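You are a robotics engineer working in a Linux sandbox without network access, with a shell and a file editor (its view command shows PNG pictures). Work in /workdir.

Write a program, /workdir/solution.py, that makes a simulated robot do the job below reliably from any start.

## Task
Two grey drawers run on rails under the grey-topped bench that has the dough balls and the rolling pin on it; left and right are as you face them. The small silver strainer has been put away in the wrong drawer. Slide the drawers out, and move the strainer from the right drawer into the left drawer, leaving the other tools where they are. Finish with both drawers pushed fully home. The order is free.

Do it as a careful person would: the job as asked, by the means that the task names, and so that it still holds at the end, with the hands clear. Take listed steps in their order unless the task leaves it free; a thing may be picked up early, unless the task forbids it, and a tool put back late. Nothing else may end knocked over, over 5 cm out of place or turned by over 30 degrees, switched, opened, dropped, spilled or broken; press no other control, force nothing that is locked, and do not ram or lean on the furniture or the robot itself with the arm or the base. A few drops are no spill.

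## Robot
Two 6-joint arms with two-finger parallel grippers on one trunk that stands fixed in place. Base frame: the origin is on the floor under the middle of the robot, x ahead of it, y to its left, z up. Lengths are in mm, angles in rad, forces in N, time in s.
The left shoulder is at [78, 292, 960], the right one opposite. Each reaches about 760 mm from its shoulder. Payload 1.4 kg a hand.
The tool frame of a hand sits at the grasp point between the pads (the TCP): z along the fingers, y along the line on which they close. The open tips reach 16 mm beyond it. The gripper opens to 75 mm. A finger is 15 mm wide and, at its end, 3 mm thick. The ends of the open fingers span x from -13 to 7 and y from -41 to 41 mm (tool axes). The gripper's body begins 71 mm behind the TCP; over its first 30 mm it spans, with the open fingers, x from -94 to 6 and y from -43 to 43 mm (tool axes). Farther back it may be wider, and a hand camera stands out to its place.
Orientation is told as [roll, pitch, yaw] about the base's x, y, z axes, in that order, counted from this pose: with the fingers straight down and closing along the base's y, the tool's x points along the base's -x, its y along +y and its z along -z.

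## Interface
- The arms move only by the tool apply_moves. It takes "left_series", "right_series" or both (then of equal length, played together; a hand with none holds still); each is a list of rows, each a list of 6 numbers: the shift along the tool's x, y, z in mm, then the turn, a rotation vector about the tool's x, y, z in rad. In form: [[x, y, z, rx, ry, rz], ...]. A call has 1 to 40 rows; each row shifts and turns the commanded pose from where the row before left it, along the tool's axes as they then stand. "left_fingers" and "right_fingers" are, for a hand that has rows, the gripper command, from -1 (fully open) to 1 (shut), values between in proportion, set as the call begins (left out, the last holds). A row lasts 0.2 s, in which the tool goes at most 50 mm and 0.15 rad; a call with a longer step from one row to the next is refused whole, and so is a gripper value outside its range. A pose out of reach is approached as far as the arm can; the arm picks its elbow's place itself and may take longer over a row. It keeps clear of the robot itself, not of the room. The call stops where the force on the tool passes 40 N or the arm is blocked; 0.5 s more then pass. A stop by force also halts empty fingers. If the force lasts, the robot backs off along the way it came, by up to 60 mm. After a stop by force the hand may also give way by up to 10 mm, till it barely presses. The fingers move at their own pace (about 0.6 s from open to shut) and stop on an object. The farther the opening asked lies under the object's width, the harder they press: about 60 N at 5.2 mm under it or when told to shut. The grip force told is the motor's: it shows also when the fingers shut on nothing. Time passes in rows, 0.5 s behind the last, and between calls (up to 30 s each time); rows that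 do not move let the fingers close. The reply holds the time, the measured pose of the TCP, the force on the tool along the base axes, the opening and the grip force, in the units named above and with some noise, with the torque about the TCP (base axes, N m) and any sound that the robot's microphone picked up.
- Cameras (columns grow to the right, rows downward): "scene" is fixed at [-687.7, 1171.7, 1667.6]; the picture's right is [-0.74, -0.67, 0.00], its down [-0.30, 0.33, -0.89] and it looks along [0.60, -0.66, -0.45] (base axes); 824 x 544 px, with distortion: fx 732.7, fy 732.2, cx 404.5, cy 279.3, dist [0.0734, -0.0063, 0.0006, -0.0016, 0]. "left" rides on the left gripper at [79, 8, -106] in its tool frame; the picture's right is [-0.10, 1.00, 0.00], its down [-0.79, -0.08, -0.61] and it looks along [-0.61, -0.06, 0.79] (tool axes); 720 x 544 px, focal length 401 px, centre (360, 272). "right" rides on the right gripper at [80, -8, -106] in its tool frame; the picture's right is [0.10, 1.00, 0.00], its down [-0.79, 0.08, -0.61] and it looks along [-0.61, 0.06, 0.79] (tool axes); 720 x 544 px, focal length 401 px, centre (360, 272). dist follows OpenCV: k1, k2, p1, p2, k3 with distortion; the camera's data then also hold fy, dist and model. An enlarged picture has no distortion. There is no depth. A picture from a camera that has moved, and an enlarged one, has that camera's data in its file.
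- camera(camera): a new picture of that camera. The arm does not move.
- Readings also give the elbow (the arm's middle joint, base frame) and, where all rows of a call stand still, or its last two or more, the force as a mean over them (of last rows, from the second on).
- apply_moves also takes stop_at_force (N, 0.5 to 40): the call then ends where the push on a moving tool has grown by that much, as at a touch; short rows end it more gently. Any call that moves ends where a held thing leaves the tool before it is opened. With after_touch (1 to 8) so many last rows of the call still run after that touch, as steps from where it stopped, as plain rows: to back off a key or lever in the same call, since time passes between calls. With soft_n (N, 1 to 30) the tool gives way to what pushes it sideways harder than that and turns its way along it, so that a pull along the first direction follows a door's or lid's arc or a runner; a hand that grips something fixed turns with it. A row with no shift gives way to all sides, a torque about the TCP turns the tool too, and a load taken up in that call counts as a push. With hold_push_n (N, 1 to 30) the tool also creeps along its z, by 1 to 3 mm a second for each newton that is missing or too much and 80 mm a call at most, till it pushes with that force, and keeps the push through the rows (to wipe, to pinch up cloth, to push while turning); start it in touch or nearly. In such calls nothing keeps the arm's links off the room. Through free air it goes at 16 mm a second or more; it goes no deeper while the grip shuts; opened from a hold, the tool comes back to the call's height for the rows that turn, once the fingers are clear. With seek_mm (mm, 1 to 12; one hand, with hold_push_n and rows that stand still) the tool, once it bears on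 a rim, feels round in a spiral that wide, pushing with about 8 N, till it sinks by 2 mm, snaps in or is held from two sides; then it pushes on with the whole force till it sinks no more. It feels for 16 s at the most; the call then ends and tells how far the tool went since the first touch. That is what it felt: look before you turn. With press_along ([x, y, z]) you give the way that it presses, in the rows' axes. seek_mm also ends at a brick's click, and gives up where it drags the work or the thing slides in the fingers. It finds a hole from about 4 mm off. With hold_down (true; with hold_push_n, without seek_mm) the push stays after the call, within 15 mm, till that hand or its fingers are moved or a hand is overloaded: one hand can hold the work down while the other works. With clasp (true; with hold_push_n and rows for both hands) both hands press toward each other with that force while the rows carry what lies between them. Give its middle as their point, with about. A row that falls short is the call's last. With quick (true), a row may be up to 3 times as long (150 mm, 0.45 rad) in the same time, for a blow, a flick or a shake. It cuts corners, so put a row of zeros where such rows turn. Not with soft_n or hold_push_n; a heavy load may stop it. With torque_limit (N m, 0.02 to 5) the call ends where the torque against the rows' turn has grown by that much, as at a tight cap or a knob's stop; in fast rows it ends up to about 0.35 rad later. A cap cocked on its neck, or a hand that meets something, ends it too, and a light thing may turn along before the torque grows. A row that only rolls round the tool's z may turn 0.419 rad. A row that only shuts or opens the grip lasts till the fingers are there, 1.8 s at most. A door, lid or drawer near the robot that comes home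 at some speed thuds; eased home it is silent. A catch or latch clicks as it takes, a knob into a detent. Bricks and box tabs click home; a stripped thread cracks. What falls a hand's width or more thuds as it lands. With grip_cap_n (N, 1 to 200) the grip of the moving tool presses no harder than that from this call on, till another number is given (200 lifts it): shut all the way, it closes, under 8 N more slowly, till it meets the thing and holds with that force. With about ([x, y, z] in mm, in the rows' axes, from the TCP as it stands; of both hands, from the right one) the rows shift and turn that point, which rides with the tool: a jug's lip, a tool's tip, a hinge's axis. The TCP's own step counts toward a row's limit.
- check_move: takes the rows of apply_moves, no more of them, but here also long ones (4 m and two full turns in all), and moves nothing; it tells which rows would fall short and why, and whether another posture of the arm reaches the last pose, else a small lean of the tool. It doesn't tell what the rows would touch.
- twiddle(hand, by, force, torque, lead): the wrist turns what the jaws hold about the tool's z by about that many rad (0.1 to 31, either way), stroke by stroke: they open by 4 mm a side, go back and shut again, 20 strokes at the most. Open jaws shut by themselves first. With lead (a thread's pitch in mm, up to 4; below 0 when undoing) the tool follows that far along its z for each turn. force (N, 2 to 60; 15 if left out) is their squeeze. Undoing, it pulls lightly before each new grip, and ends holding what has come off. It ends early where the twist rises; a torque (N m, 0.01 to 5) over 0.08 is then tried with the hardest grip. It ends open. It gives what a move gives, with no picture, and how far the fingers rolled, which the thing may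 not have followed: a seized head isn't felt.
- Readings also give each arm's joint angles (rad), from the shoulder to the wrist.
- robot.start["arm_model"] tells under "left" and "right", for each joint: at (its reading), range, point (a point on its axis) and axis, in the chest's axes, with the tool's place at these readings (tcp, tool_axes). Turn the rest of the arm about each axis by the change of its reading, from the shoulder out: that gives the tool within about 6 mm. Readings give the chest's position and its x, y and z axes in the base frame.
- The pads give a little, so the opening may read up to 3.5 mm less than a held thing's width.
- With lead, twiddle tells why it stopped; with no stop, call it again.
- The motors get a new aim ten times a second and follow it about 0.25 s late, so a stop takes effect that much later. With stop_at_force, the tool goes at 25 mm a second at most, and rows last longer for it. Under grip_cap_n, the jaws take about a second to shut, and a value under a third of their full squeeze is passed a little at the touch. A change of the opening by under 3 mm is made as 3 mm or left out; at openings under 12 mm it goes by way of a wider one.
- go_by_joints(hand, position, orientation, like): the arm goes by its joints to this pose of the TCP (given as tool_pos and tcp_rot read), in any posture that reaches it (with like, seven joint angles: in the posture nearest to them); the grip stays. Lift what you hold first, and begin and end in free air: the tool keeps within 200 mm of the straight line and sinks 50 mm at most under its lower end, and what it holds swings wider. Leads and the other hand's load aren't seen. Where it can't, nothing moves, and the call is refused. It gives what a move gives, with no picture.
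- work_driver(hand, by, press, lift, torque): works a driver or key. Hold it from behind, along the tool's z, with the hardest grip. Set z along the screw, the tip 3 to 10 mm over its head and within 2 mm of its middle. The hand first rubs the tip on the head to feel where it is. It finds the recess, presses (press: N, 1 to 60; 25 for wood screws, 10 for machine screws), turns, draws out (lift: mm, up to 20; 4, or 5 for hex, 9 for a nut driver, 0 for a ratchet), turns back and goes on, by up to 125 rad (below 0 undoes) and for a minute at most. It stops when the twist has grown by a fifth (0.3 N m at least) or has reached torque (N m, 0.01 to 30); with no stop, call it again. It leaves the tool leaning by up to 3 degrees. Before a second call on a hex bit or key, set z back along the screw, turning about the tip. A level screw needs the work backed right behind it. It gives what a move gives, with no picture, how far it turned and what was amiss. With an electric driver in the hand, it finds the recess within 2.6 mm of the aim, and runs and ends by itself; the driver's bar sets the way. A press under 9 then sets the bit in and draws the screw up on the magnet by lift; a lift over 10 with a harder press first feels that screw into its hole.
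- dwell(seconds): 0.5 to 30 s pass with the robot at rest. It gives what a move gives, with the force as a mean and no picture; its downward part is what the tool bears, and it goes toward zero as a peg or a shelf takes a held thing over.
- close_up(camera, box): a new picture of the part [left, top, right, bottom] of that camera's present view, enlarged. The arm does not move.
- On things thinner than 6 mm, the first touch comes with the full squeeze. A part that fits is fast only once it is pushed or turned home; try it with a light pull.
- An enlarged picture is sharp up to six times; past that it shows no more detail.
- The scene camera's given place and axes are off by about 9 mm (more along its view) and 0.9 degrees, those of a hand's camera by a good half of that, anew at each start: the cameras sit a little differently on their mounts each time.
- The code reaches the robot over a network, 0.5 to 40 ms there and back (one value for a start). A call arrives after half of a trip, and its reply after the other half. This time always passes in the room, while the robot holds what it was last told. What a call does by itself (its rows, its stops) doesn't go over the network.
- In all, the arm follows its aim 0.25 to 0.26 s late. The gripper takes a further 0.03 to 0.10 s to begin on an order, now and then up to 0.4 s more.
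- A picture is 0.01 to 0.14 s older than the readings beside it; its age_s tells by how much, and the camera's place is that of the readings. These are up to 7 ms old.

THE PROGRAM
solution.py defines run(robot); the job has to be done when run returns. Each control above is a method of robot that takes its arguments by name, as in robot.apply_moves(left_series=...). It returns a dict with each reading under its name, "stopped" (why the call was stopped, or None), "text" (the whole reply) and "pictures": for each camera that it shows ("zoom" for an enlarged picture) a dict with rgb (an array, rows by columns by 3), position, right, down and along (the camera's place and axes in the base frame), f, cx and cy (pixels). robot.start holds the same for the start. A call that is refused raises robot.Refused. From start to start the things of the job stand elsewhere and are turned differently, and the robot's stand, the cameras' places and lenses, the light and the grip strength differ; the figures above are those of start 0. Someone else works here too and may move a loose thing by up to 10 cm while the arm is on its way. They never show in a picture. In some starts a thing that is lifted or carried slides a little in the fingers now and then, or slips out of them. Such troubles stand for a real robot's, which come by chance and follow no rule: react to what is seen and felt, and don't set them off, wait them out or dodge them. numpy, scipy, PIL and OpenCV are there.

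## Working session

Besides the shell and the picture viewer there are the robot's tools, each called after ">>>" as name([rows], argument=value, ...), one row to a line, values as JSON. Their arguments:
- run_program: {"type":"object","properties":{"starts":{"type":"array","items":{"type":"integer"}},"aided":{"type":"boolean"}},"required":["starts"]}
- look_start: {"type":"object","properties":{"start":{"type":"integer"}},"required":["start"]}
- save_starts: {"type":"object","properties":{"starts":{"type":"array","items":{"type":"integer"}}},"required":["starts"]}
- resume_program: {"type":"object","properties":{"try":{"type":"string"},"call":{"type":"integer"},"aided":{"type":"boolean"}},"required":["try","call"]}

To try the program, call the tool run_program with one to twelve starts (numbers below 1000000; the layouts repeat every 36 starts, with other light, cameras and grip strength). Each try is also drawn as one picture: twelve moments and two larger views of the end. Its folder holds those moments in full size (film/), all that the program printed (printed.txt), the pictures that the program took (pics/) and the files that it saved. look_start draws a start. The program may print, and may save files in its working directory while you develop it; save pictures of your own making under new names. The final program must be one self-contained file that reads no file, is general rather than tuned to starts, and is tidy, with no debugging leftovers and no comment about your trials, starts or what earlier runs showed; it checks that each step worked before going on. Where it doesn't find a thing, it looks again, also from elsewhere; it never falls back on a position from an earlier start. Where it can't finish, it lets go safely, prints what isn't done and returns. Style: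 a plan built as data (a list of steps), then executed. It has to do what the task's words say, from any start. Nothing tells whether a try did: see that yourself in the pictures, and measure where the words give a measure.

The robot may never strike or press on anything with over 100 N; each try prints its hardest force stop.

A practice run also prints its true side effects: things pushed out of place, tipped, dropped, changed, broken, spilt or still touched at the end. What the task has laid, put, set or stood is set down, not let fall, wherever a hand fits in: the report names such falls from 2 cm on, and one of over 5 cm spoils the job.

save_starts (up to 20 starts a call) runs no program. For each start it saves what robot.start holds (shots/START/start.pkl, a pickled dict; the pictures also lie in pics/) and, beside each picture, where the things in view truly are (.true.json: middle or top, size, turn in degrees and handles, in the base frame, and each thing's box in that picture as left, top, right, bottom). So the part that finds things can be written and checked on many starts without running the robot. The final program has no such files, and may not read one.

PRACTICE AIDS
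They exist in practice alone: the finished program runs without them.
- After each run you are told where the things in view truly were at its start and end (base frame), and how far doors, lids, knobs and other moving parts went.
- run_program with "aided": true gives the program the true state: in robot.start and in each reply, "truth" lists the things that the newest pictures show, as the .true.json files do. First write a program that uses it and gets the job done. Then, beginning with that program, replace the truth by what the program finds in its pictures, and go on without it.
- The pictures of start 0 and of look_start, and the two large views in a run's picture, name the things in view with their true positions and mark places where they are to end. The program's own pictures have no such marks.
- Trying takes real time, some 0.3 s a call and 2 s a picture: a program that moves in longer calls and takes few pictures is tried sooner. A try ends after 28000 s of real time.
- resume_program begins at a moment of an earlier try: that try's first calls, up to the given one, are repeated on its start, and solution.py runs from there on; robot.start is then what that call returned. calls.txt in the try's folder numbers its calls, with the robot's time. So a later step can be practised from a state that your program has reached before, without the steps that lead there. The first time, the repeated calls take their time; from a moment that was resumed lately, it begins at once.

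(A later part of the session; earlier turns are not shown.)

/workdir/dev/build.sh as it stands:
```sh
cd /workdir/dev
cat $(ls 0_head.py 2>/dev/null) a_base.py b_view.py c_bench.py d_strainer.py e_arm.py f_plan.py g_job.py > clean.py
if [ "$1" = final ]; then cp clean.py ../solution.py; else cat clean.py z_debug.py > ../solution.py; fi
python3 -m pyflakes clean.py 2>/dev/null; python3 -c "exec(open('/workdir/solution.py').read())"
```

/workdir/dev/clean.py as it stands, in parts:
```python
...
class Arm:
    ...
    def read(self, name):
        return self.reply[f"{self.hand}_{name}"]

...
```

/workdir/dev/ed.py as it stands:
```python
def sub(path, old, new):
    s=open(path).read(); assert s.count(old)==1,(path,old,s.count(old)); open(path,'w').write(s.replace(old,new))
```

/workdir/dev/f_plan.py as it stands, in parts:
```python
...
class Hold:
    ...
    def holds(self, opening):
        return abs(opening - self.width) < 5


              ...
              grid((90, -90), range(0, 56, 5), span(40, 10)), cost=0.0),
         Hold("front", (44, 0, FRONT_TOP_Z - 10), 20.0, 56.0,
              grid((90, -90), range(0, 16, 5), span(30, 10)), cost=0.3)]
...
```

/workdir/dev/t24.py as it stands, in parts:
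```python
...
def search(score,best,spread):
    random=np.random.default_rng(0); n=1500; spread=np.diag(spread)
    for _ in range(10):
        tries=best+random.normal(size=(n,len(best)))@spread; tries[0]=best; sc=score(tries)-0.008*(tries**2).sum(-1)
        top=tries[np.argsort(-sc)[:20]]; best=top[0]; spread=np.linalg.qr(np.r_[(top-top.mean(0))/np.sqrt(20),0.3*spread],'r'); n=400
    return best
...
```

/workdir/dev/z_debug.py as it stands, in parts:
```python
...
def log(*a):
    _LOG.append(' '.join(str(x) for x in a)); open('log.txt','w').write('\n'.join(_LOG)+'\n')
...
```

```bash
cd /workdir; python3 - <<'E'
import glob,re
for f in sorted(glob.glob('runs/02[3-8]*/log.txt')):
    L=open(f).read().split('\n')
    for i,l in enumerate(L):
        if l.startswith('STROKE') and 'front' in l:
            ops=[]
            for k in L[i+1:]:
                if k.startswith(('STROKE','END')): break
                g=re.search(r'op (\S+) (\S+)',k)
                if g and float(g[2])>20: ops.append(float(g[1]))
            print(f[5:-8],re.search(r'array\((.*?\])',l)[1],ops[0] if ops else None,min(ops or [0]),max(ops or [0]),ops[-1] if ops else None)
E
```

```text
024_start1020 [90.,  0.,  0.] 18.8 18.8 19.6 19.6
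024_start1020 [-90.,   5.,   0.] 19.6 16.5 20.9 16.7
024_start1020 [-90.,  15.,   0.] 20.7 19.2 20.7 19.8
024_start1020 [90., 15.,  0.] 21.3 21.3 21.3 21.3
024_start1020 [90., 15., 20.] 20.5 18.8 20.5 18.8
024_start1031 [90.,  0.,  0.] 18.9 18.9 19.6 19.6
024_start1031 [-90.,   0.,   0.] 18.9 18.9 20.0 20.0
024_start1031 [-90.,  15.,  10.] 21.4 21.4 21.4 21.4
024_start1031 [-90.,  15.,   0.] 21.4 21.4 21.4 21.4
024_start1031 [-90.,  15.,  30.] 20.0 18.9 20.0 18.9
024_start1031 [90., 15.,  0.] 21.4 21.4 21.4 21.4
024_start1031 [90., 15., 20.] 20.9 18.9 20.9 18.9
024_start110 [-90.,   5.,   0.] 18.8 18.8 22.0 22.0
025_start1046 [-90.,  10.,   0.] 20.5 20.5 22.0 21.5
025_start1048 [90.,  5.,  0.] 19.6 19.6 20.7 20.7
025_start1048 [-90.,   5.,   0.] 19.6 19.6 21.0 21.0
025_start1048 [-90.,  15.,   0.] 21.6 19.6 21.6 19.6
025_start1048 [90., 15., 10.] 22.7 18.8 22.7 18.8
025_start1056 [90.,  0.,  0.] 18.8 18.8 20.6 20.6
025_start1056 [-90.,   0.,   0.] 18.8 18.0 18.8 18.0
025_start1056 [-90.,  15.,   0.] 21.2 18.8 21.2 19.0
025_start1056 [90., 15.,  0.] 21.2 19.0 21.2 19.6
025_start1058 [90.,  0.,  0.] 18.9 18.9 20.6 20.6
025_start1058 [-90.,   5.,   0.] 19.6 4.9 20.6 4.9
025_start1058 [-90.,  15.,   0.] 21.0 18.9 21.0 18.9
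025_start1058 [90., 15., 20.] 22.4 18.9 22.4 18.9
025_start1060 [90.,  5.,  0.] 19.2 19.2 19.8 19.8
025_start1060 [-90.,  10.,   0.] 20.6 20.6 21.4 21.4
025_start1060 [-90.,  15.,   0.] 20.7 19.1 20.7 19.1
025_start1060 [90., 15.,  0.] 22.1 20.2 22.1 20.2
025_start1067 [90.,  0.,  0.] 18.8 18.8 20.4 20.4
025_start1067 [-90.,   0.,   0.] 18.6 17.9 18.6 17.9
025_start1067 [-90.,  15.,  10.] 21.7 18.8 21.7 18.8
025_start1067 [90., 15.,  0.] 20.9 19.0 20.9 19.5
025_start1070 [90.,  0.,  0.] 18.9 18.9 20.4 20.4
025_start1070 [-90.,   5.,   0.] 19.5 19.5 20.5 20.4
025_start1070 [-90.,  15.,   0.] 21.3 19.0 21.3 19.0
025_start1070 [90., 15., 10.] 21.8 18.9 21.8 19.0
025_start1071 [90.,  0.,  0.] 18.8 18.8 19.9 19.9
025_start1071 [-90.,   0.,   0.] 18.6 17.2 18.6 17.2
025_start1071 [-90.,  15.,   0.] 20.6 18.8 20.6 18.8
025_start1071 [90., 15.,  0.] 21.6 18.9 21.6 19.1
025_start1079 [90.,  0.,  0.] 18.9 18.9 20.4 20.4
025_start1079 [-90.,   5.,   0.] 18.9 18.9 20.2 19.7
025_start1079 [-90.,  15.,   0.] 20.8 18.9 20.8 19.1
025_start1079 [90., 15.,  0.] 21.6 18.9 21.6 18.9
025_start1092 [90.,  0.,  0.] 18.8 18.8 19.6 19.6
025_start1092 [-90.,   0.,   0.] 18.5 18.2 18.5 18.2
025_start1092 [-90.,  15.,   0.] 21.0 18.8 21.0 18.8
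025_start1092 [90., 15.,  0.] 21.3 18.8 21.3 19.0
027_start1024 [90.,  0.,  0.] 18.8 18.8 19.6 19.6
027_start1024 [-90.,  10.,   0.] 19.6 19.6 20.7 20.4
027_start1024 [-90.,  15.,   0.] 21.0 18.8 21.0 18.8
027_start1024 [90., 15., 20.] 21.6 19.6 21.6 19.6
027_start1048 [90.,  5.,  0.] 19.6 19.6 21.0 20.7
027_start1048 [-90.,   5.,   0.] 19.0 19.0 19.6 19.6
027_start1048 [-90.,  15.,   0.] 21.6 19.6 21.6 19.6
027_start1048 [90., 15., 10.] 23.0 18.8 23.0 18.8
027_start1058 [90.,  0.,  0.] 18.9 18.9 20.6 20.6
027_start1058 [-90.,   5.,   0.] 19.2 5.2 19.9 5.2
027_start1058 [-90.,  15.,   0.] 20.6 18.9 20.6 18.9
027_start1058 [90., 15., 20.] 22.0 18.9 22.0 18.9
028_start1024 [90.,  0.,  0.] 18.8 18.8 19.6 19.6
028_start1024 [-90.,  10.,   0.] 19.6 19.6 20.7 20.4
028_start1024 [-90.,  15.,   0.] 21.0 18.8 21.0 18.8
028_start1024 [90., 15., 20.] 21.3 19.6 21.3 19.6
028_start1058 [90.,  0.,  0.] 18.9 18.9 20.6 20.3
028_start1058 [-90.,   5.,   0.] 19.6 4.5 21.3 4.5
028_start1058 [-90.,  15.,   0.] 20.6 18.9 20.6 18.9
028_start1058 [90., 15., 20.] 22.0 18.9 22.0 18.9
028_start1071 [90.,  0.,  0.] 18.8 18.8 19.5 19.5
028_start1071 [-90.,   0.,   0.] 15.0 15.0 15.0 15.0
028_start1071 [-90.,  15.,  20.] 20.8 20.8 22.6 22.3
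028_start1071 [-90.,  15.,   0.] 20.7 18.8 20.7 18.8
028_start1071 [90., 15.,  0.] 21.3 18.9 21.3 19.1
```

```bash
cd /workdir; f=runs/028_start1058/log.txt; n=$(grep -n "STROKE left.*front" $f | head -1 | cut -d: -f1); sed -n "$n,$((n+30))p" $f | cut -c1-190; f=runs/025_start1071/log.txt; n=$(grep -n "STROKE left.*front" $f | head -1 | cut -d: -f1); sed -n "$((n+11)),$((n+22))p" $f | cut -c1-190
```

```text
STROKE left 320.0 ('left', 'front', array([-90.,   5.,   0.]), 320.0) 0.8s
  l 113.6 4 [-153.6  180.8  793.6] lag [ 1.4 -0.7 -1.6] [-0.2  0.1 -0.3] F [ 1.6  0.7 -2.8] op 56.3 0.0
  l 114.3 0 [-153.5  181.1  793.5] lag [ 0.1  0.3 -0.1] [0. 0. 0.] F [-0.4  0.8 -0.6] op 56.3 0.0
  l 117.2 10 [-77.7 179.7 851.4] lag [ 1.  -0.3  3.7] [-0.1 -0.7  0.2] F [-1.  -0.2  0.8] op 56.3 0.0
LOOK 13 left good [90, 0, 30] 0.77 0.83 corr [-5.6 -3.1  6.5] [-0.1  2.1 -0.5] off [ 6.  -0.7 -5.3] slides [119.5 308.4] [116.6, 306.2] [439.0, -129.0, 720.0] -178.0 3 [694.0, 745.0]
  l 119.0 2 [-81.  177.6 849.4] lag [ 1.8 -0.5  5.2] [-0.1 -0.6  0. ] F [-3.5  0.   1.7] op 56.3 0.1
  l 120.0 2 [-80.3 178.  839.3] lag [ 1.6 -1.3  6. ] [ 0.2 -0.9  0.4] F [-0.1 -0.5  2.2] op 56.3 0.1
  l 120.9 2 [-77.8 179.  827.1] lag [ 2.8 -1.9  4.7] [ 0.5 -0.7  0.3] F [-0.2 -0.9  1.5] op 56.3 0.0
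  l 121.9 2 [-77.9 180.2 817.3] lag [ 2.5 -1.3  4.4] [ 0.5 -0.7  0.3] F [-4.  -0.6  2.6] op 56.3 0.0
  l 122.8 2 [-77.1 179.9 808.5] lag [ 2.6 -1.5  5.3] [ 0.3 -0.8  0.3] F [-0.9 -0.8  2.9] op 56.3 0.0
  l 123.8 2 [-76.2 180.5 798.8] lag [ 2.7 -0.9  5.9] [ 0.5 -0.7  0.3] F [-0.1 -0.3  2.2] op 56.3 0.0
  l 124.7 2 [-76.  180.2 788.2] lag [ 2.2 -0.9  5.7] [ 0.4 -0.8  0.3] F [-0.1 -0.9  2.9] op 56.3 0.1
  follow miss [-0.5  0.2  0.2]
  l 126.5 4 [-77.3 180.1 785.8] lag [ 0.9 -1.   3.3] [-0.  -0.6  0.2] F [-0.3 -0.9  1.6] op 19.6 55.1
  l 130.8 19 [-215.4  176.2  787.5] lag [43.3 -4.9  5. ] [-1.6 -8.4 -0.2] F [15.7  7.8 -4. ] op 21.3 54.9
  l 132.4 5 [-262.   176.1  787.7] lag [39.1 -5.1  5.2] [-0.9 -8.1  0.1] F [15.7  5.4 -4.4] op 21.3 55.2
  l 134.1 6 [-273.2  176.3  787.7] lag [43.7 -4.9  5.2] [-0.7 -8.1  0.1] F [16.8  5.9 -2.2] op 21.3 55.1
  l 135.1 2 [-273.3  176.3  787.7] lag [48.2 -4.9  5.2] [-0.7 -8.1  0.1] F [17.2  6.6 -1. ] op 21.3 54.9
  l 136.0 2 [-273.3  176.3  787.7] lag [52.7 -4.9  5.2] [-0.7 -8.1  0.1] F [15.4  6.2 -2.2] op 21.3 55.3
  l 136.8 0 [-270.3  177.3  788.4] lag [3.  1.  0.7] [ 0.2 -0.8  0.2] F [4.7 0.5 0. ] op 21.3 54.8
DRAG (array([-1., -0., -0.]), np.float64(200.49893382567888)) {'to_stop': np.False_} stopped True [-270.3  177.3  788.4]
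  l 138.3 4 [-271.1  176.5  788.3] lag [2.2 0.2 0.6] [ 0.2 -0.6  0.1] F [0.9 1.1 0.4] op 50.4 0.0
  l 141.1 11 [-277.   179.4  845.4] lag [-0.7  2.9 -2.7] [ 0.7  0.4 -0. ] F [ 1.2  0.4 -2.9] op 50.4 0.0
LOOK 14 left good [83, 9, 15] 0.88 0.87 corr [ 3.3 -0.4 -5.1] [-0.1  0.3 -0.2] off [ 2.7 -0.4 -0.3] slides [312.6 308.4] [306.1, 306.2] [439.0, -129.0, 720.0] -178.0 3 [694.0, 745.0]
  l 143.2 0 [-273.3  179.   840.7] lag [0.4 0.  0.3] [-0.1 -0.1  0.1] F [0.  0.5 0.6] op 50.4 0.0
  l 147.6 18 [-223.6  181.2  952.4] lag [-0.8  1.2  0.3] [ 0.1 -0.2 -0.6] F [-3.3  0.  -0.9] op 50.4 0.0
  l 149.1 4 [-223.5  181.2  952.9] lag [-0.7  1.2  0.8] [ 0.2 -0.  -0.7] F [-3.5  0.7 -1.8] op 74.9 0.1
LOOK 15 left good [44, 15, 101] 0.84 0.84 corr [ 2.  -2.8  0.5] [-0.1  0.2  0.2] off [ 0.7  2.5 -0.8] slides [310.4 308.4] [306.1, 306.2] [439.0, -129.0, 720.0] -178.0 3 [694.0, 745.0]
  l 150.6 0 [-221.4  178.1  953.4] lag [ 0.1 -0.2  0. ] [ 0.1 -0.  -0.1] F [-0.6  0.2  0.4] op 74.9 0.0
  l 152.8 7 [-215.5  248.9  932.1] lag [ 1.7 -1.   3.8] [ 0.4 -0.6  0.4] F [ 1.2 -0.8  2. ] op 74.9 0.1
LOOK 16 left good [85, 15, 74] 0.78 0.78 corr [-2.5 -1.2  0.9] [-0.1 -0.1 -0.1] off [ 3.2  3.7 -1.7] slides [309.9 308.4] [306.1, 306.2] [439.0, -129.0, 720.0] -178.0 3 [694.0, 745.0]
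  l 124.6 2 [-71.5 179.8 789.5] lag [ 2.7 -0.5  5.9] [-0.3 -0.8 -0. ] F [0.  0.2 2.2] op 56.4 0.0
  follow miss [ 0.7 -0.2  1.5]
  l 126.3 4 [-69.7 180.  788.2] lag [ 4.5 -0.3  4.6] [-0.2 -1.2  0.1] F [-1.3  0.7  1.1] op 18.6 51.6
  l 130.7 19 [-215.8  173.9  789.9] lag [42.2 -6.4  6.3] [-1.8 -8.2  0.4] F [14.   5.3  0.4] op 17.4 52.0
  l 132.1 4 [-258.3  172.6  790. ] lag [37.4 -7.7  6.4] [-1.9 -7.7  0.3] F [16.5  2.3 -3.7] op 17.2 51.5
  l 133.8 6 [-275.5  171.9  789.9] lag [35.4 -8.4  6.3] [-1.9 -7.6  0.3] F [14.1  4.  -2.6] op 17.2 52.1
  l 134.6 0 [-272.   174.1  790.3] lag [3.5 2.2 0.4] [ 0.5 -0.6  0.2] F [1.6 3.4 0.3] op 17.2 52.5
DRAG (array([-1., -0., -0.]), np.float64(203.8078556347947)) {'to_stop': np.False_} stopped False [-272.   174.1  790.3]
  l 136.2 4 [-272.6  172.5  790.5] lag [2.9 0.6 0.6] [ 0.2 -0.6 -0.1] F [ 2.6 -0.6 -0.8] op 50.2 0.0
  l 138.9 11 [-274.5  174.6  847.2] lag [-1.9  2.1 -3.3] [0.3 0.4 0.2] F [-0.1 -0.7 -2.8] op 50.2 0.1
LOOK 14 left good [58, 13, 6] 0.87 0.87 corr [-0.8  4.7  0.5] [ 0.1  0.7 -0. ] off [-3.3 -4.9  6.3] slides [315.2 299.3] [314.6, 291.9] [457.0, -129.0, 720.0] -178.0 3 [694.0, 745.0]
STROKE left 320.0 None 0.1s
```

```bash
cd /workdir/dev; cat > e5.py <<'E'
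from ed import sub
sub('f_plan.py','return abs(opening - self.width) < 5','return abs(opening - self.width) < 6')
sub('f_plan.py','FRONT_TOP_Z - 10), 20.0, 56.0','FRONT_TOP_Z - 10), 19.0, 56.0')
E
PYTHONPATH=. python3 e5.py; sh build.sh
```

```text
(no output)
```

>>> run_program(starts=[1097,1098,1099,1100,1101,1102,1104,1105,1108,1109,1110,1111], aided=true)

```text
start 1097: the program ran to its end; ended at 488 s after 507 calls; force stops 0; side effects: none; picture: runs/029_start1097/film.png
truly, at the start (base frame, mm): right shaping bench drawer middle [740.0, -180.0, 723.0], slid to 0.0 (shut 0.0, open 320.0); left shaping bench drawer middle [740.0, 180.0, 723.0], slid to 0.0 (shut 0.0, open 320.0); tea strainer middle [800.0, -180.0, 720.0], turned -178.0 degrees; rolling pin middle [690.0, 330.0, 908.0], turned -90.0 degrees; flour bowl middle [750.0, -280.0, 915.0], turned -180.0 degrees; pastry brush middle [820.0, 400.0, 886.0], turned -100.0 degrees; potato masher middle [800.0, -280.0, 726.0], turned -178.0 degrees
truly, at the end (base frame, mm): right shaping bench drawer middle [740.0, -180.0, 723.0], slid to 0.0 (shut 0.0, open 320.0); left shaping bench drawer middle [740.0, 180.0, 723.0], slid to 0.0 (shut 0.0, open 320.0); rolling pin middle [690.0, 330.0, 908.0], turned -90.0 degrees
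truly, parts that move: right shaping bench drawer slides from 0 (shut) to 320 (open) mm: 0 at the start, 0 to 310.9 on the way, 0 at the end; left shaping bench drawer slides from 0 (shut) to 320 (open) mm: 0 at the start, 0 to 302.9 on the way, 0 at the end
All steps are done.

start 1098: the program ran to its end; ended at 465 s after 477 calls; force stops 0; side effects: none; picture: runs/029_start1098/film.png
truly, at the start (base frame, mm): right shaping bench drawer middle [840.0, -230.0, 723.0], slid to 0.0 (shut 0.0, open 320.0); left shaping bench drawer middle [840.0, 130.0, 723.0], slid to 0.0 (shut 0.0, open 320.0); tea strainer middle [887.0, -225.0, 720.0], turned 5.0 degrees; rolling pin middle [790.0, 280.0, 908.0], turned -90.0 degrees
truly, at the end (base frame, mm): right shaping bench drawer middle [840.0, -230.0, 723.0], slid to 0.0 (shut 0.0, open 320.0); left shaping bench drawer middle [840.0, 130.0, 723.0], slid to 0.0 (shut 0.0, open 320.0)
truly, parts that move: right shaping bench drawer slides from 0 (shut) to 320 (open) mm: 0 at the start, 0 to 313.9 on the way, 0 at the end; left shaping bench drawer slides from 0 (shut) to 320 (open) mm: 0 at the start, 0 to 318.5 on the way, 0 at the end
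All steps are done.

start 1099: the program ran to its end; ended at 616 s after 687 calls; force stops 0; side effects: none; picture: runs/029_start1099/film.png
truly, at the start (base frame, mm): right shaping bench drawer middle [790.0, -180.0, 723.0], slid to 0.0 (shut 0.0, open 320.0); left shaping bench drawer middle [790.0, 180.0, 723.0], slid to 0.0 (shut 0.0, open 320.0); tea strainer middle [844.0, -180.0, 720.0], turned -178.0 degrees; left shaping bench drawer inside top [872.0, 180.0, 696.0], turned -90.0 degrees; rolling pin middle [740.0, 330.0, 908.0], turned -90.0 degrees; flour bowl middle [800.0, -280.0, 915.0], turned -180.0 degrees
truly, at the end (base frame, mm): right shaping bench drawer middle [790.0, -180.0, 723.0], slid to 0.1 (shut 0.0, open 320.0); left shaping bench drawer middle [790.0, 180.0, 723.0], slid to 0.0 (shut 0.0, open 320.0); tea strainer middle [861.0, 235.0, 720.0], turned 180.0 degrees
truly, parts that move: right shaping bench drawer slides from 0 (shut) to 320 (open) mm: 0 at the start, 0 to 320 on the way, 0.1 at the end; left shaping bench drawer slides from 0 (shut) to 320 (open) mm: 0 at the start, 0 to 316.8 on the way, 0 at the end
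All steps are done.

start 1100: the program ran to its end; ended at 505 s after 542 calls; force stops 2, the hardest at 40 N; side effects: none; picture: runs/029_start1100/film.png
truly, at the start (base frame, mm): right shaping bench drawer middle [840.0, -230.0, 723.0], slid to 0.0 (shut 0.0, open 320.0); left shaping bench drawer middle [840.0, 130.0, 723.0], slid to 0.0 (shut 0.0, open 320.0)
truly, at the end (base frame, mm): right shaping bench drawer middle [840.0, -230.0, 723.0], slid to 0.0 (shut 0.0, open 320.0); left shaping bench drawer middle [840.0, 130.0, 723.0], slid to 0.0 (shut 0.0, open 320.0); tea strainer middle [821.0, 188.0, 720.0], turned 9.0 degrees
truly, parts that move: right shaping bench drawer slides from 0 (shut) to 320 (open) mm: 0 at the start, 0 to 316 on the way, 0 at the end; left shaping bench drawer slides from 0 (shut) to 320 (open) mm: 0 at the start, 0 to 315 on the way, 0 at the end
Trying to push the right drawer home: the right arm was stopped: stopped in row 3 (right hand): the force on the tool passed its limit at 40 N (the readings are from after the stop); the commanded pose is now the measured one
Trying to push the right drawer home: the right arm was stopped: stopped in row 3 (right hand): the force on the tool passed its limit at 40 N (the readings are from after the stop); the commanded pose is now the measured one
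All steps are done.

start 1101: the program ran to its end; ended at 455 s after 487 calls; force stops 0; side effects: none; picture: runs/029_start1101/film.png
truly, at the start (base frame, mm): right shaping bench drawer middle [790.0, -130.0, 723.0], slid to 0.0 (shut 0.0, open 320.0); left shaping bench drawer middle [790.0, 230.0, 723.0], slid to 0.0 (shut 0.0, open 320.0); left shaping bench drawer inside top [872.0, 230.0, 696.0], turned -90.0 degrees; rolling pin middle [740.0, 380.0, 908.0], turned -90.0 degrees; flour bowl middle [800.0, -230.0, 915.0], turned -180.0 degrees
truly, at the end (base frame, mm): right shaping bench drawer middle [790.0, -130.0, 723.0], slid to 0.0 (shut 0.0, open 320.0); left shaping bench drawer middle [790.0, 230.0, 723.0], slid to 0.0 (shut 0.0, open 320.0); tea strainer middle [795.0, 189.0, 720.0], turned -173.0 degrees
truly, parts that move: right shaping bench drawer slides from 0 (shut) to 320 (open) mm: 0 at the start, 0 to 308.7 on the way, 0 at the end; left shaping bench drawer slides from 0 (shut) to 320 (open) mm: 0 at the start, 0 to 317.3 on the way, 0 at the end
All steps are done.

start 1102: the program ran to its end; ended at 461 s after 499 calls; force stops 0; side effects: none; picture: runs/029_start1102/film.png
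truly, at the start (base frame, mm): right shaping bench drawer middle [740.0, -130.0, 723.0], slid to 0.0 (shut 0.0, open 320.0); left shaping bench drawer middle [740.0, 230.0, 723.0], slid to 0.0 (shut 0.0, open 320.0); tea strainer middle [822.0, -101.0, 720.0], turned -178.0 degrees; rolling pin middle [690.0, 380.0, 908.0], turned -90.0 degrees; flour bowl middle [750.0, -230.0, 915.0], turned -180.0 degrees; pastry brush middle [820.0, 450.0, 886.0], turned -100.0 degrees; dough ball middle [770.0, 50.0, 899.0]
truly, at the end (base frame, mm): right shaping bench drawer middle [740.0, -130.0, 723.0], slid to 0.0 (shut 0.0, open 320.0); left shaping bench drawer middle [740.0, 230.0, 723.0], slid to 0.0 (shut 0.0, open 320.0); rolling pin middle [690.0, 380.0, 908.0], turned -90.0 degrees
truly, parts that move: right shaping bench drawer slides from 0 (shut) to 320 (open) mm: 0 at the start, 0 to 318.1 on the way, 0 at the end; left shaping bench drawer slides from 0 (shut) to 320 (open) mm: 0 at the start, 0 to 295.9 on the way, 0 at the end
All steps are done.

start 1104: the program ran to its end; ended at 607 s after 635 calls; force stops 0; side effects: none; picture: runs/029_start1104/film.png
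truly, at the start (base frame, mm): right shaping bench drawer middle [740.0, -180.0, 723.0], slid to 0.0 (shut 0.0, open 320.0); left shaping bench drawer middle [740.0, 180.0, 723.0], slid to 0.0 (shut 0.0, open 320.0); tea strainer middle [822.0, -161.0, 720.0], turned -178.0 degrees; rolling pin middle [690.0, 330.0, 908.0], turned -90.0 degrees; flour bowl middle [750.0, -280.0, 915.0], turned -180.0 degrees; pastry brush middle [820.0, 400.0, 886.0], turned -100.0 degrees
truly, at the end (base frame, mm): right shaping bench drawer middle [740.0, -180.0, 723.0], slid to 0.0 (shut 0.0, open 320.0); left shaping bench drawer middle [740.0, 180.0, 723.0], slid to 0.0 (shut 0.0, open 320.0); tea strainer middle [901.0, 212.0, 720.0], turned 170.0 degrees; rolling pin middle [690.0, 330.0, 908.0], turned -90.0 degrees
truly, parts that move: right shaping bench drawer slides from 0 (shut) to 320 (open) mm: 0 at the start, 0 to 310.5 on the way, 0 at the end; left shaping bench drawer slides from 0 (shut) to 320 (open) mm: 0 at the start, 0 to 316.2 on the way, 0 at the end
Trying to move the strainer into the left drawer: the left arm was stopped: stopped in row 2 (left hand): the held thing left the tool; the commanded pose is now the measured one
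All steps are done.

start 1105: the program ran to its end; ended at 1152 s after 759 calls; force stops 0; side effects: none; picture: runs/029_start1105/film.png
truly, at the start (base frame, mm): right shaping bench drawer middle [790.0, -180.0, 723.0], slid to 0.0 (shut 0.0, open 320.0); left shaping bench drawer middle [790.0, 180.0, 723.0], slid to 0.0 (shut 0.0, open 320.0)
truly, at the end (base frame, mm): right shaping bench drawer middle [472.0, -180.0, 723.0], slid to 317.9 (shut 0.0, open 320.0); left shaping bench drawer middle [488.0, 180.0, 723.0], slid to 302.2 (shut 0.0, open 320.0); tea strainer middle [647.0, -175.0, 720.0], turned -13.0 degrees; left shaping bench drawer inside top [570.0, 180.0, 696.0], turned -90.0 degrees
truly, parts that move: right shaping bench drawer slides from 0 (shut) to 320 (open) mm: 0 at the start, 0 to 317.9 on the way, 317.9 at the end; left shaping bench drawer slides from 0 (shut) to 320 (open) mm: 0 at the start, 0 to 302.2 on the way, 302.2 at the end
Trying to move the strainer into the left drawer: the strainer is no longer where it was seen
Trying to move the strainer into the left drawer: the hand has too little room to take the strainer
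Trying to move the strainer into the left drawer: the hand has too little room to take the strainer
Trying to move the strainer into the left drawer: the hand has too little room to take the strainer
Trying to move the strainer into the left drawer: the hand has too little room to take the strainer
Trying to move the strainer into the left drawer: the hand has too little room to take the strainer
Trying to move the strainer into the left drawer: the hand has too little room to take the strainer
Trying to move the strainer into the left drawer: the hand has too little room to take the strainer
Not done: move the strainer into the left drawer; push the left drawer home; push the right drawer home; take the hands clear

start 1108: the program ran to its end; ended at 455 s after 481 calls; force stops 0; side effects: none; picture: runs/029_start1108/film.png
truly, at the start (base frame, mm): right shaping bench drawer middle [790.0, -130.0, 723.0], slid to 0.0 (shut 0.0, open 320.0); left shaping bench drawer middle [790.0, 230.0, 723.0], slid to 0.0 (shut 0.0, open 320.0); left shaping bench drawer inside top [872.0, 230.0, 696.0], turned -90.0 degrees; rolling pin middle [740.0, 380.0, 908.0], turned -90.0 degrees; flour bowl middle [800.0, -230.0, 915.0], turned -180.0 degrees
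truly, at the end (base frame, mm): right shaping bench drawer middle [790.0, -130.0, 723.0], slid to 0.0 (shut 0.0, open 320.0); left shaping bench drawer middle [790.0, 230.0, 723.0], slid to 0.0 (shut 0.0, open 320.0); tea strainer middle [787.0, 178.0, 734.0], turned 150.0 degrees
truly, parts that move: right shaping bench drawer slides from 0 (shut) to 320 (open) mm: 0 at the start, 0 to 316.8 on the way, 0 at the end; left shaping bench drawer slides from 0 (shut) to 320 (open) mm: 0 at the start, 0 to 317.3 on the way, 0 at the end
All steps are done.

start 1109: the program ran to its end; ended at 473 s after 501 calls; force stops 0; side effects: none; picture: runs/029_start1109/film.png
truly, at the start (base frame, mm): right shaping bench drawer middle [790.0, -130.0, 723.0], slid to 0.0 (shut 0.0, open 320.0); left shaping bench drawer middle [790.0, 230.0, 723.0], slid to 0.0 (shut 0.0, open 320.0); tea strainer middle [900.0, -130.0, 720.0], turned -178.0 degrees; rolling pin middle [740.0, 380.0, 908.0], turned -90.0 degrees; flour bowl middle [800.0, -230.0, 915.0], turned -180.0 degrees
truly, at the end (base frame, mm): right shaping bench drawer middle [790.0, -130.0, 723.0], slid to 0.0 (shut 0.0, open 320.0); left shaping bench drawer middle [790.0, 230.0, 723.0], slid to 0.0 (shut 0.0, open 320.0)
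truly, parts that move: right shaping bench drawer slides from 0 (shut) to 320 (open) mm: 0 at the start, 0 to 317 on the way, 0 at the end; left shaping bench drawer slides from 0 (shut) to 320 (open) mm: 0 at the start, 0 to 318 on the way, 0 at the end
All steps are done.

start 1110: the program ran to its end; ended at 465 s after 495 calls; force stops 0; side effects: none; picture: runs/029_start1110/film.png
truly, at the start (base frame, mm): right shaping bench drawer middle [740.0, -130.0, 723.0], slid to 0.0 (shut 0.0, open 320.0); left shaping bench drawer middle [740.0, 230.0, 723.0], slid to 0.0 (shut 0.0, open 320.0); tea strainer middle [816.0, -87.0, 720.0], turned -173.0 degrees; rolling pin middle [690.0, 380.0, 908.0], turned -90.0 degrees; flour bowl middle [750.0, -230.0, 915.0], turned -180.0 degrees; pastry brush middle [820.0, 450.0, 886.0], turned -100.0 degrees; dough in a tub middle [800.0, -500.0, 907.0], turned 180.0 degrees; dough ball middle [770.0, 50.0, 899.0]; dough tub middle [800.0, -500.0, 944.0], turned -90.0 degrees
truly, at the end (base frame, mm): right shaping bench drawer middle [740.0, -130.0, 723.0], slid to 0.0 (shut 0.0, open 320.0); left shaping bench drawer middle [740.0, 230.0, 723.0], slid to 0.0 (shut 0.0, open 320.0); rolling pin middle [690.0, 380.0, 908.0], turned -90.0 degrees
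truly, parts that move: right shaping bench drawer slides from 0 (shut) to 320 (open) mm: 0 at the start, 0 to 305.5 on the way, 0 at the end; left shaping bench drawer slides from 0 (shut) to 320 (open) mm: 0 at the start, 0 to 312.2 on the way, 0 at the end
All steps are done.

start 1111: the program ran to its end; ended at 757 s after 837 calls; force stops 0; side effects: none; picture: runs/029_start1111/film.png
truly, at the start (base frame, mm): right shaping bench drawer middle [790.0, -180.0, 723.0], slid to 0.0 (shut 0.0, open 320.0); left shaping bench drawer middle [790.0, 180.0, 723.0], slid to 0.0 (shut 0.0, open 320.0)
truly, at the end (base frame, mm): right shaping bench drawer middle [790.0, -180.0, 723.0], slid to 0.0 (shut 0.0, open 320.0); left shaping bench drawer middle [790.0, 180.0, 723.0], slid to 0.0 (shut 0.0, open 320.0)
truly, parts that move: right shaping bench drawer slides from 0 (shut) to 320 (open) mm: 0 at the start, 0 to 311.5 on the way, 0 at the end; left shaping bench drawer slides from 0 (shut) to 320 (open) mm: 0 at the start, 0 to 305.7 on the way, 0 at the end
All steps are done.
```

```bash
cd /workdir; f=runs/029_start1105/log.txt; grep -nE "^(STROKE|DRAG|TROUBLE|TRANSFER|PEEK|BENCH|STRAINER)" $f | cut -c1-200 | head -40; grep -E "^LOOK" $f | sed -n 8,26p | cut -c1-200
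```

```text
15:BENCH [624.4  -5.    0. ] [ 0.   0.  -0.4]
18:STROKE right 320.0 ('right', 'handle', array([90., 45.,  0.]), 60.8125) 1.3s
36:DRAG (array([-1., -0., -0.]), np.float64(60.54974607450843)) {'to_stop': np.False_} stopped False [ -58.6 -177.5  749.4]
40:STROKE right 320.0 ('right', 'handle', array([90., 25.,  0.]), 320.0) 1.0s
58:DRAG (array([-1., -0., -0.]), np.float64(259.5294751804986)) {'to_stop': np.False_} stopped False [-320.  -180.8  748.9]
62:STROKE right 320.0 None 0.1s
63:STROKE left 320.0 ('left', 'handle', array([-90.,  35.,   0.]), 310.03125) 1.2s
82:DRAG (array([-1., -0., -0.]), np.float64(309.6360160199836)) {'to_stop': np.False_} stopped False [-306.6  167.8  747.6]
86:STROKE left 320.0 None 0.1s
115:STRAINER [13, 14, 15, 16] [ 61.9  85.2 730.2] -91 [13.6  0.  55.7] [ 0.2 -0.1] 0.28 0.31 3.9s
116:STRAINER [13, 14, 15, 16] [ 18.1  81.3 697.9] 6 [  0.4  -0.4 -57.3] [ 0.1 -0.6] 0.27 0.28 2.7s
117:STRAINER [17, 18, 19, 20] [  19.8 -129.8  731. ] -5 [13.9  0.2 55.6] [ 1.  -0.1] 0.59 0.63 3.4s
118:STRAINER [17, 18, 19, 20] [  37.2 -128.4  697.9] -5 [ -0.4  -0.3 -57.3] [0.2 1.3] 0.42 0.44 2.6s
119:TRANSFER 3.30 right width 14 [-76.4   0.    6.6] z [ 3.4  0.  -9.4] out [-130.    0.   70.] to [ -18.7 -140.   730. ] -10 in [-50.   0.  70.] 16.4s
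132:PEEK 23 [-0.2 -0.5  2. ] [ 0.6 -0.4  0.7] 0.67 0.67 [302.2, 317.9] [597.0, -125.0, 720.0] -4.0 3 [694.0, 745.0]
147:PEEK 24 [ 0.2  1.4 -0.6] [-0.3  0.2  1. ] 0.56 0.77 [302.2, 317.9] [597.0, -125.0, 720.0] -4.0 3 [694.0, 745.0]
243:STRAINER [25, 26, 27, 28] [ 63.5  83.5 729.8] -92 [13.3  0.  55.7] [-0.2  0.4] 0.27 0.31 3.8s
244:STRAINER [25, 26, 27, 28] [ 16.7  81.4 698. ] 0 [  0.4  -0.  -57.3] [ 0.3 -0.5] 0.28 0.29 2.6s
245:STRAINER [29, 30, 31, 32] [ -16.5 -135.   731. ] -8 [14.   0.2 55.6] [ 1.  -0.3] 0.62 0.65 3.3s
246:STRAINER [29, 30, 31, 32] [  -2.  -133.   698.4] -6 [ -0.3  -0.6 -57.3] [0.5 1.5] 0.42 0.43 2.4s
247:TRANSFER 2.37 left width 14 [-59.    1.7   6.1] z [ 4.2 -2.5 -8.7] out [-50.   0.  70.] to [ -2.5 228.  730. ] 0 in [-50.   0.  70.] 14.1s
262:PEEK 35 [  1.1 -21.9  18. ] [-0.8 -1.8 -0.1] 0.40 0.45 [302.2, 317.9] [647.0, -175.0, 720.0] -13.0 3 [694.0, 745.0]
263:TROUBLE in sight_strainer the strainer is no longer where it was seen
297:STRAINER [36, 37, 38, 39] [ 62.3  85.4 730.1] -91 [13.6  0.3 55.7] [ 0.1 -0.1] 0.29 0.31 3.3s
298:STRAINER [36, 37, 38, 39] [ 16.8  79.1 698.4] -1 [  0.4  -0.4 -57.3] [ 0.5 -0.1] 0.27 0.27 2.0s
299:STRAINER [40, 41, 42, 43] [  71.4 -184.4  730.4] -13 [13.6  0.5 55.6] [ 0.4 -0. ] 0.51 0.61 2.7s
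300:STRAINER [40, 41, 42, 43] [ 100.7 -183.4  698. ] -11 [ -0.2   0.5 -57.3] [0.2 1. ] 0.39 0.50 2.0s
301:TRANSFER 19.52 right width 14 [-78.   -1.6   5.5] z [ 5.7  2.3 -7.9] out [-85.   0.  40.] to [-98. 244. 730.] 10 in [ 0.  0. 70.] 9.5s
330:STRAINER [44, 45, 46, 47] [ 80.8 189.7 730.4] -141 [13.8 -1.2 55.6] [ 0.4 -0.4] 0.30 0.36 3.2s
331:STRAINER [44, 45, 46, 47] [ 17.7  80.3 697.6] 6 [  0.2  -0.2 -57.3] [-0.  -0.4] 0.26 0.27 2.0s
332:STRAINER [48, 49, 50, 51] [  68.1 -185.2  730.1] -13 [13.5 -0.1 55.7] [ 0.1 -0. ] 0.37 0.53 2.8s
333:STRAINER [48, 49, 50, 51] [  93.2 -318.   697.3] 28 [ -0.2  -0.1 -57.3] [-0.3  0.2] 0.28 0.38 2.0s
334:TRANSFER 17.92 right width 14 [-78.    0.    5.7] z [ 5.7  0.  -8.2] out [-85.   0.  40.] to [-98.8 252.  731.9] 10 in [ 0.  0. 70.] 10.3s
363:STRAINER [52, 53, 54, 55] [ 64.6  73.8 730. ] -103 [13.4  0.6 55.7] [-0.   0.2] 0.28 0.33 3.3s
364:STRAINER [52, 53, 54, 55] [ 18.   80.1 697.8] 0 [  0.2  -0.4 -57.3] [ 0.  -0.3] 0.26 0.27 2.3s
365:STRAINER [56, 57, 58, 59] [  65.5 -185.9  729.7] -14 [13.3  0.5 55.7] [-0.3  0.3] 0.40 0.55 3.2s
366:STRAINER [56, 57, 58, 59] [-171.3 -230.   698.2] -158 [  0.3  -0.3 -57.3] [ 0.4 -0. ] 0.27 0.27 2.3s
367:TRANSFER 15.99 right width 14 [-78.    0.    5.7] z [ 5.7  0.  -8.2] out [-85.   0.  40.] to [-98.3 252.  731.9] 10 in [ 0.  0. 70.] 12.2s
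396:STRAINER [60, 61, 62, 63] [ 65.   83.9 730.1] -92 [13.5  0.3 55.7] [0.1 0. ] 0.28 0.32 4.2s
397:STRAINER [60, 61, 62, 63] [ 17.2  81.9 697.6] 1 [  0.2   0.  -57.3] [-0.  -0.4] 0.27 0.28 2.8s
LOOK 14 left good [91, 19, 114] 0.82 0.81 corr [ 0.9 -2.3  1.9] [ 0.6 -0.4 -0.1] off [-3.   1.9 -1.5] slides [305.1 318.8] [302.2, 317.9] [597.0, -125.0, 720.0] -4.0 3 [694.0, 745.0]
LOOK 15 left good [0, 0, 167] 0.95 0.95 corr [-1.4  1.8 -1.7] [-0.6  0.3 -0.2] off [-1.7  0.1  0.2] slides [305.1 318.8] [302.2, 317.9] [597.0, -125.0, 720.0] -4.0 3 [694.0, 745.0]
LOOK 16 left good [113, 0, 127] 0.90 0.90 corr [-2.   0.7 -2.3] [ 0.1 -0.3  0.7] off [ 0.3 -0.6  2.5] slides [304.2 318.8] [302.2, 317.9] [597.0, -125.0, 720.0] -4.0 3 [694.0, 745.0]
LOOK 17 right good [10, 44, 111] 0.84 0.84 corr [ 1.6 11.  -1.6] [ 0.6 -1.6  0.8] off [ 1.7  2.8 -1.4] slides [304.2 319.4] [302.2, 317.9] [597.0, -125.0, 720.0] -4.0 3 [694.0, 745.0]
LOOK 18 right good [0, 77, 84] 0.77 0.77 corr [ 1.6 -1.7  2.7] [ 1.  -0.4 -0.1] off [ 0.2  4.5 -4.1] slides [304.2 320. ] [302.2, 317.9] [597.0, -125.0, 720.0] -4.0 3 [694.0, 745.0]
LOOK 19 right good [0, 0, 113] 0.82 0.82 corr [-1.3  2.5 -2.2] [-1.  -0.7  0. ] off [ 1.5  2.  -1.9] slides [304.2 320. ] [302.2, 317.9] [597.0, -125.0, 720.0] -4.0 3 [694.0, 745.0]
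LOOK 20 right good [16, 91, 57] 0.86 0.86 corr [-0.3  0.1 -0.9] [-0.2 -0.4  0.2] off [ 1.8  1.9 -1.1] slides [304.2 319.7] [302.2, 317.9] [597.0, -125.0, 720.0] -4.0 3 [694.0, 745.0]
LOOK 21 right good [0, 0, 104] 0.86 0.87 corr [ 3.5 -3.5  0.6] [-0.1  0.5 -1.1] off [-1.7  5.5 -1.7] slides [304.2 319.7] [302.2, 317.9] [597.0, -125.0, 720.0] -4.0 3 [694.0, 745.0]
LOOK 22 right good [0, 0, 84] 0.89 0.89 corr [-0.5 -1.3 -0.6] [-0.1  0.1 -0.1] off [-1.3  6.7 -1.1] slides [304.2 319.7] [302.2, 317.9] [597.0, -125.0, 720.0] -4.0 3 [694.0, 745.0]
LOOK 25 left good [61, 5, 163] 0.88 0.88 corr [2.  0.6 2. ] [-0.2  0.2 -0.6] off [-1.7 -1.2  0.5] slides [304.2 319.7] [302.2, 317.9] [561.0, -129.0, 720.0] -9.0 3 [694.0, 745.0]
LOOK 26 left good [86, 19, 121] 0.82 0.82 corr [ 1.2 -3.3  2. ] [ 0.7 -0.5  0.2] off [-2.8  2.1 -1.5] slides [303.7 319.7] [302.2, 317.9] [561.0, -129.0, 720.0] -9.0 3 [694.0, 745.0]
LOOK 27 left good [0, 0, 162] 0.92 0.92 corr [-0.7  2.2 -1.8] [-0.6  0.4 -0.1] off [-2.1 -0.1  0.4] slides [303.7 319.7] [302.2, 317.9] [561.0, -129.0, 720.0] -9.0 3 [694.0, 745.0]
LOOK 28 left good [107, 0, 135] 0.90 0.90 corr [-2.6  1.1 -2.2] [ 0.2 -0.4  0.3] off [ 0.4 -1.2  2.6] slides [303.5 319.7] [302.2, 317.9] [561.0, -129.0, 720.0] -9.0 3 [694.0, 745.0]
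LOOK 29 right good [14, 62, 75] 0.81 0.81 corr [-2.6  2.2  1.7] [ 0.3 -0.4  1.1] off [ 1.2  3.2 -1.6] slides [303.5 319.7] [302.2, 317.9] [561.0, -129.0, 720.0] -9.0 3 [694.0, 745.0]
LOOK 30 right good [0, 77, 81] 0.76 0.75 corr [ 1.6 -1.8  1.7] [ 1.  -0.6  0. ] off [-0.4  5.1 -3.3] slides [303.5 320. ] [302.2, 317.9] [561.0, -129.0, 720.0] -9.0 3 [694.0, 745.0]
LOOK 31 right good [0, 0, 119] 0.86 0.86 corr [-1.8  2.5 -1.4] [-1.1 -0.5 -0.1] off [ 1.4  2.6 -1.9] slides [303.5 320. ] [302.2, 317.9] [561.0, -129.0, 720.0] -9.0 3 [694.0, 745.0]
LOOK 32 right good [20, 96, 59] 0.93 0.87 corr [-0.7  0.9 -0. ] [-0.1 -0.3  0. ] off [ 2.1  1.6 -1.9] slides [303.5 319.9] [302.2, 317.9] [561.0, -129.0, 720.0] -9.0 3 [694.0, 745.0]
LOOK 33 left good [0, 0, 110] 0.73 0.75 corr [ 2.4 -4.1 -2.6] [-1.1 -0.1 -0.6] off [-2.   2.9  5.3] slides [303.5 319.9] [302.2, 317.9] [561.0, -129.0, 720.0] -9.0 3 [694.0, 745.0]
LOOK 34 left good [0, 0, 106] 0.68 0.68 corr [ 1.2  8.1 -4.9] [-1.5 -0.8  2. ] off [-3.2 -5.2 10.2] slides [303.5 319.9] [302.2, 317.9] [561.0, -129.0, 720.0] -9.0 3 [694.0, 745.0]
```

```bash
cd /workdir; f=runs/029_start1100/log.txt; for n in $(grep -n "TROUBLE in run_rows" $f | cut -d: -f1); do sed -n "$((n-9)),$((n+8))p" $f | cut -c1-185; echo; done; grep -n "STROKE right 0" $f; tail -22 $f | cut -c1-185
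```

```text
  r 433.9 4 [  -7.3 -178.6  752.2] lag [-10.1   1.6   6.1] [-0.9  1.5 -0.9] F [-22.2   0.   11.6] op 11.8 53.9
  r 435.4 5 [  -3.6 -178.5  752.1] lag [-8.4  1.8  6. ] [-0.9  1.5 -1. ] F [-20.8  -0.7  11.9] op 11.8 54.2
  r 436.8 4 [  -3.5 -178.4  752.3] lag [-10.    1.9   6.2] [-1.   1.5 -0.8] F [-20.4  -1.   11. ] op 11.8 54.0
  r 438.4 5 [  -0.5 -178.6  752.4] lag [-9.1  1.6  6.3] [-0.9  1.5 -1. ] F [-20.9  -0.3  11.7] op 11.8 54.1
  r 439.7 4 [   1.5 -178.7  752.4] lag [-8.9  1.5  6.3] [-0.9  1.5 -1. ] F [-20.4  -0.3  11.5] op 11.8 53.4
  r 441.1 4 [   3.5 -178.4  752. ] lag [-8.6  1.8  5.9] [-1.   1.6 -0.9] F [-23.2  -0.9  11.9] op 11.8 54.1
  r 442.4 4 [   3.5 -178.4  752. ] lag [-10.4   1.8   5.9] [-1.   1.6 -0.9] F [-24.2  -1.   11.6] op 11.8 53.5
  r 444.0 5 [   3.8 -178.5  752. ] lag [-12.1   1.7   5.9] [-1.   2.2 -1. ] F [-25.8  -0.9  12.2] op 11.8 54.1
  r 445.8 0 [   2.1 -177.9  753.8] lag [0.2 0.8 0.1] [-0.1 -0.  -0. ] F [2.1 1.2 0.2] op 11.8 54.0
TROUBLE in run_rows the right arm was stopped: stopped in row 3 (right hand): the force on the tool passed its limit at 40 N (the readings are from after the stop); the commanded pose i
TROUBLE in command the right arm was stopped: stopped in row 3 (right hand): the force on the tool passed its limit at 40 N (the readings are from after the stop); the commanded pose is
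TROUBLE in drag the right arm was stopped: stopped in row 3 (right hand): the force on the tool passed its limit at 40 N (the readings are from after the stop); the commanded pose is no
  r 447.3 4 [   2.1 -178.3  753.7] lag [0.2 0.4 0. ] [-0.1 -0.  -0. ] F [1.9 1.4 0.2] op 23.7 0.0
  r 449.9 10 [ -49.7 -189.2  778.8] lag [-3.4 -0.5 -8.8] [-0.3  1.1 -0.2] F [ 5.7  1.8 -4.6] op 23.7 0.1
STROKE right 0.0 ('right', 'handle', array([90., 55., 20.]), 0.0) 0.0s
  r 451.4 4 [ -49.9 -189.3  778.5] lag [-3.6 -0.6 -9.1] [-0.3  1.2 -0.2] F [ 3.2  1.4 -3.1] op 30.0 0.0
  r 452.2 0 [ -50.6 -189.5  777.5] lag [-0.7 -0.1 -1. ] [-0.1  0.2  0. ] F [0.7 0.  0. ] op 30.0 0.2
  r 453.8 4 [ -47.  -200.2  777.5] lag [-0.8  0.3 -3.9] [-0.2  0.6 -0.4] F [ 4.2  1.1 -3.4] op 30.0 0.0

  r 460.7 2 [   4.7 -180.3  750.6] lag [ 1.2 -0.6  7.7] [ 0.  -0.8  0.4] F [-2.5  0.6  1.7] op 30.0 0.1
  follow miss [ 0.2 -0.3  1.6]
  r 462.2 4 [   4.9 -180.1  750.1] lag [ 1.4 -0.4  7.2] [ 0.2 -0.8  0.2] F [-3.9 -0.7  2.9] op 11.8 53.8
  r 463.4 3 [   5.1 -180.6  749.9] lag [ 0.1 -0.9  7. ] [ 0.2 -0.8  0.2] F [-10.2  -1.6   4.2] op 11.8 54.8
  r 464.5 3 [   5.2 -180.3  749.9] lag [-1.3 -0.5  7. ] [ 0.1 -0.7  0.2] F [-12.1  -1.8   4.9] op 11.8 53.7
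  r 465.7 3 [   5.5 -180.1  749.5] lag [-2.5 -0.3  6.6] [ 0.1 -0.5  0.3] F [-19.5  -2.8   9.4] op 11.8 54.2
  r 466.8 3 [   5.7 -179.9  749.3] lag [-3.8 -0.1  6.4] [-0.  -0.3  0.2] F [-23.   -3.4  11.4] op 11.8 53.9
  r 468.0 3 [   5.8 -179.9  749.5] lag [-5.2 -0.1  6.6] [0.  0.  0.2] F [-23.5  -3.3  11.7] op 11.8 54.7
  r 470.2 0 [   4.9 -181.1  750.7] lag [ 0.  -0.5  0.2] [-0.   0.  -0.1] F [0.8 0.5 0.2] op 11.8 53.8
TROUBLE in run_rows the right arm was stopped: stopped in row 3 (right hand): the force on the tool passed its limit at 40 N (the readings are from after the stop); the commanded pose i
TROUBLE in command the right arm was stopped: stopped in row 3 (right hand): the force on the tool passed its limit at 40 N (the readings are from after the stop); the commanded pose is
TROUBLE in drag the right arm was stopped: stopped in row 3 (right hand): the force on the tool passed its limit at 40 N (the readings are from after the stop); the commanded pose is no
  r 471.5 4 [   4.9 -181.   750.6] lag [ 0.  -0.4  0.1] [-0.   0.  -0.1] F [-0.3 -0.2  0.2] op 23.7 0.1
  r 474.1 10 [ -43.  -201.9  773.6] lag [-1.7 -0.4 -9.3] [-0.1  1.2 -0.3] F [ 3.7  0.7 -3.6] op 23.7 0.0
STROKE right 0.0 ('right', 'handle', array([90., 55., 10.]), 0.0) 0.0s
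  r 475.6 4 [ -42.3 -202.   774.9] lag [-1.  -0.5 -8. ] [-0.   1.1 -0.2] F [ 4.   0.7 -2.5] op 30.0 0.0
  r 476.4 0 [ -42.4 -201.5  774.4] lag [-0.1  0.5 -0.5] [-0.   0.1  0. ] F [-1.2  0.1  0. ] op 30.0 0.0
  r 478.0 4 [ -50.6 -190.9  774.7] lag [-2.2 -0.5 -8.2] [-0.   0.7  0.2] F [ 2.8  0.6 -1.6] op 30.0 0.2

259:STROKE right 0.0 ('right', 'handle', array([90., 25.,  0.]), 218.88430246016176) 1.0s
283:STROKE right 0.0 ('right', 'handle', array([90., 55., 10.]), 0.0) 0.6s
323:STROKE right 0.0 ('right', 'handle', array([90., 55., 20.]), 0.0) 0.0s
347:STROKE right 0.0 ('right', 'handle', array([90., 55., 10.]), 0.0) 0.0s
  r 480.9 3 [ -28.9 -187.1  774.3] lag [-1.6 -0.4  2.7] [ 0.2 -0.2  0.1] F [-3.6 -1.   2.9] op 30.0 0.1
  r 481.8 2 [ -17.7 -186.5  769. ] lag [ 0.7 -1.7  4.7] [ 0.3 -0.5  0. ] F [-6.9 -1.4  5.4] op 30.0 0.1
  r 482.8 2 [ -10.6 -183.2  762.1] lag [ 0.8 -0.9  5.3] [ 0.3 -0.5  0.1] F [-3.3 -0.4  1.5] op 30.0 0.1
  r 483.7 2 [  -2.  -181.1  755.6] lag [ 1.7 -0.4  5.5] [ 0.3 -0.6  0.1] F [-5.6 -2.1  4. ] op 30.0 0.0
  r 484.7 2 [   5.3 -180.2  750.3] lag [ 1.7 -0.8  6.4] [ 0.3 -0.6  0.1] F [-6.9 -0.7  4.2] op 30.0 0.0
  follow miss [ 0.5 -0.2  1.3]
  r 486.2 4 [   5.7 -180.   750.4] lag [ 2.1 -0.6  6.5] [ 0.1 -0.8  0.3] F [-4.5 -0.8  3.3] op 11.8 53.6
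  r 487.4 3 [   6.  -180.4  750. ] lag [ 0.9 -1.   6.1] [ 0.1 -0.7  0.3] F [-9.1 -2.2  3.6] op 11.8 54.0
  r 488.5 3 [   6.  -179.9  749.8] lag [-0.6 -0.5  5.9] [ 0.  -0.6  0.3] F [-11.   -2.3   5.4] op 11.8 53.7
  r 489.7 3 [   6.2 -180.4  749.8] lag [-1.9 -1.   5.9] [-0.  -0.4  0.2] F [-14.1  -2.2   6.9] op 11.8 54.6
  r 490.8 3 [   6.3 -181.4  749.5] lag [-3.3 -2.   5.6] [-0.4 -0.1 -0.1] F [-19.7  -2.8   9.6] op 11.8 53.7
  r 492.0 3 [   6.3 -181.9  749.7] lag [-4.8 -2.5  5.8] [-0.5  0.1 -0.2] F [-19.3  -2.2  10. ] op 11.8 54.6
  r 493.1 3 [   6.4 -182.2  749.5] lag [-6.2 -2.8  5.6] [-0.7  0.2 -0.4] F [-22.6  -2.8  11.1] op 11.8 54.0
  r 494.4 3 [   6.4 -182.2  749.4] lag [-7.7 -2.8  5.5] [-0.9  0.6 -0.6] F [-28.8  -3.9  13.8] op 11.8 53.6
  r 495.2 0 [   5.7 -182.6  751. ] lag [-0.7 -0.4  1.6] [-0.3  0.1 -0.3] F [1.7 0.7 1.7] op 11.8 54.0
DRAG (array([1., 0., 0.]), np.float64(4.821137054872658)) {'to_stop': np.True_} stopped True [   5.7 -182.6  751. ]
  r 496.5 4 [   5.6 -182.3  750.6] lag [-0.8 -0.1  1.2] [-0.4  0.2 -0.2] F [-3.   0.4  1.7] op 23.7 0.0
  r 499.1 10 [ -45.6 -193.   775.1] lag [-2.8 -0.3 -9.4] [-0.4  0.9 -0.2] F [ 6.6  1.9 -5.3] op 23.7 0.0
LOOK 36 right good [12, 59, 28] 0.63 0.63 corr [-7.2 -0.4  0.4] [-0.2 -0.  -0.2] off [  9.9   1.6 -15.5] slides [-0.6  0.1] [0.0, 0.0]
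  r 500.4 0 [ -53.4 -192.9  774.7] lag [-0.6  0.5 -0.8] [-0.   0.1  0. ] F [-3.1 -0.4  1.7] op 23.7 0.0
  r 505.4 21 [-413.1 -381.4 1045.7] lag [-2.8 -0.9  0.2] [-0.2  0.4  0. ] F [-2.6  1.7 -2.7] op 23.7 0.1
END
```

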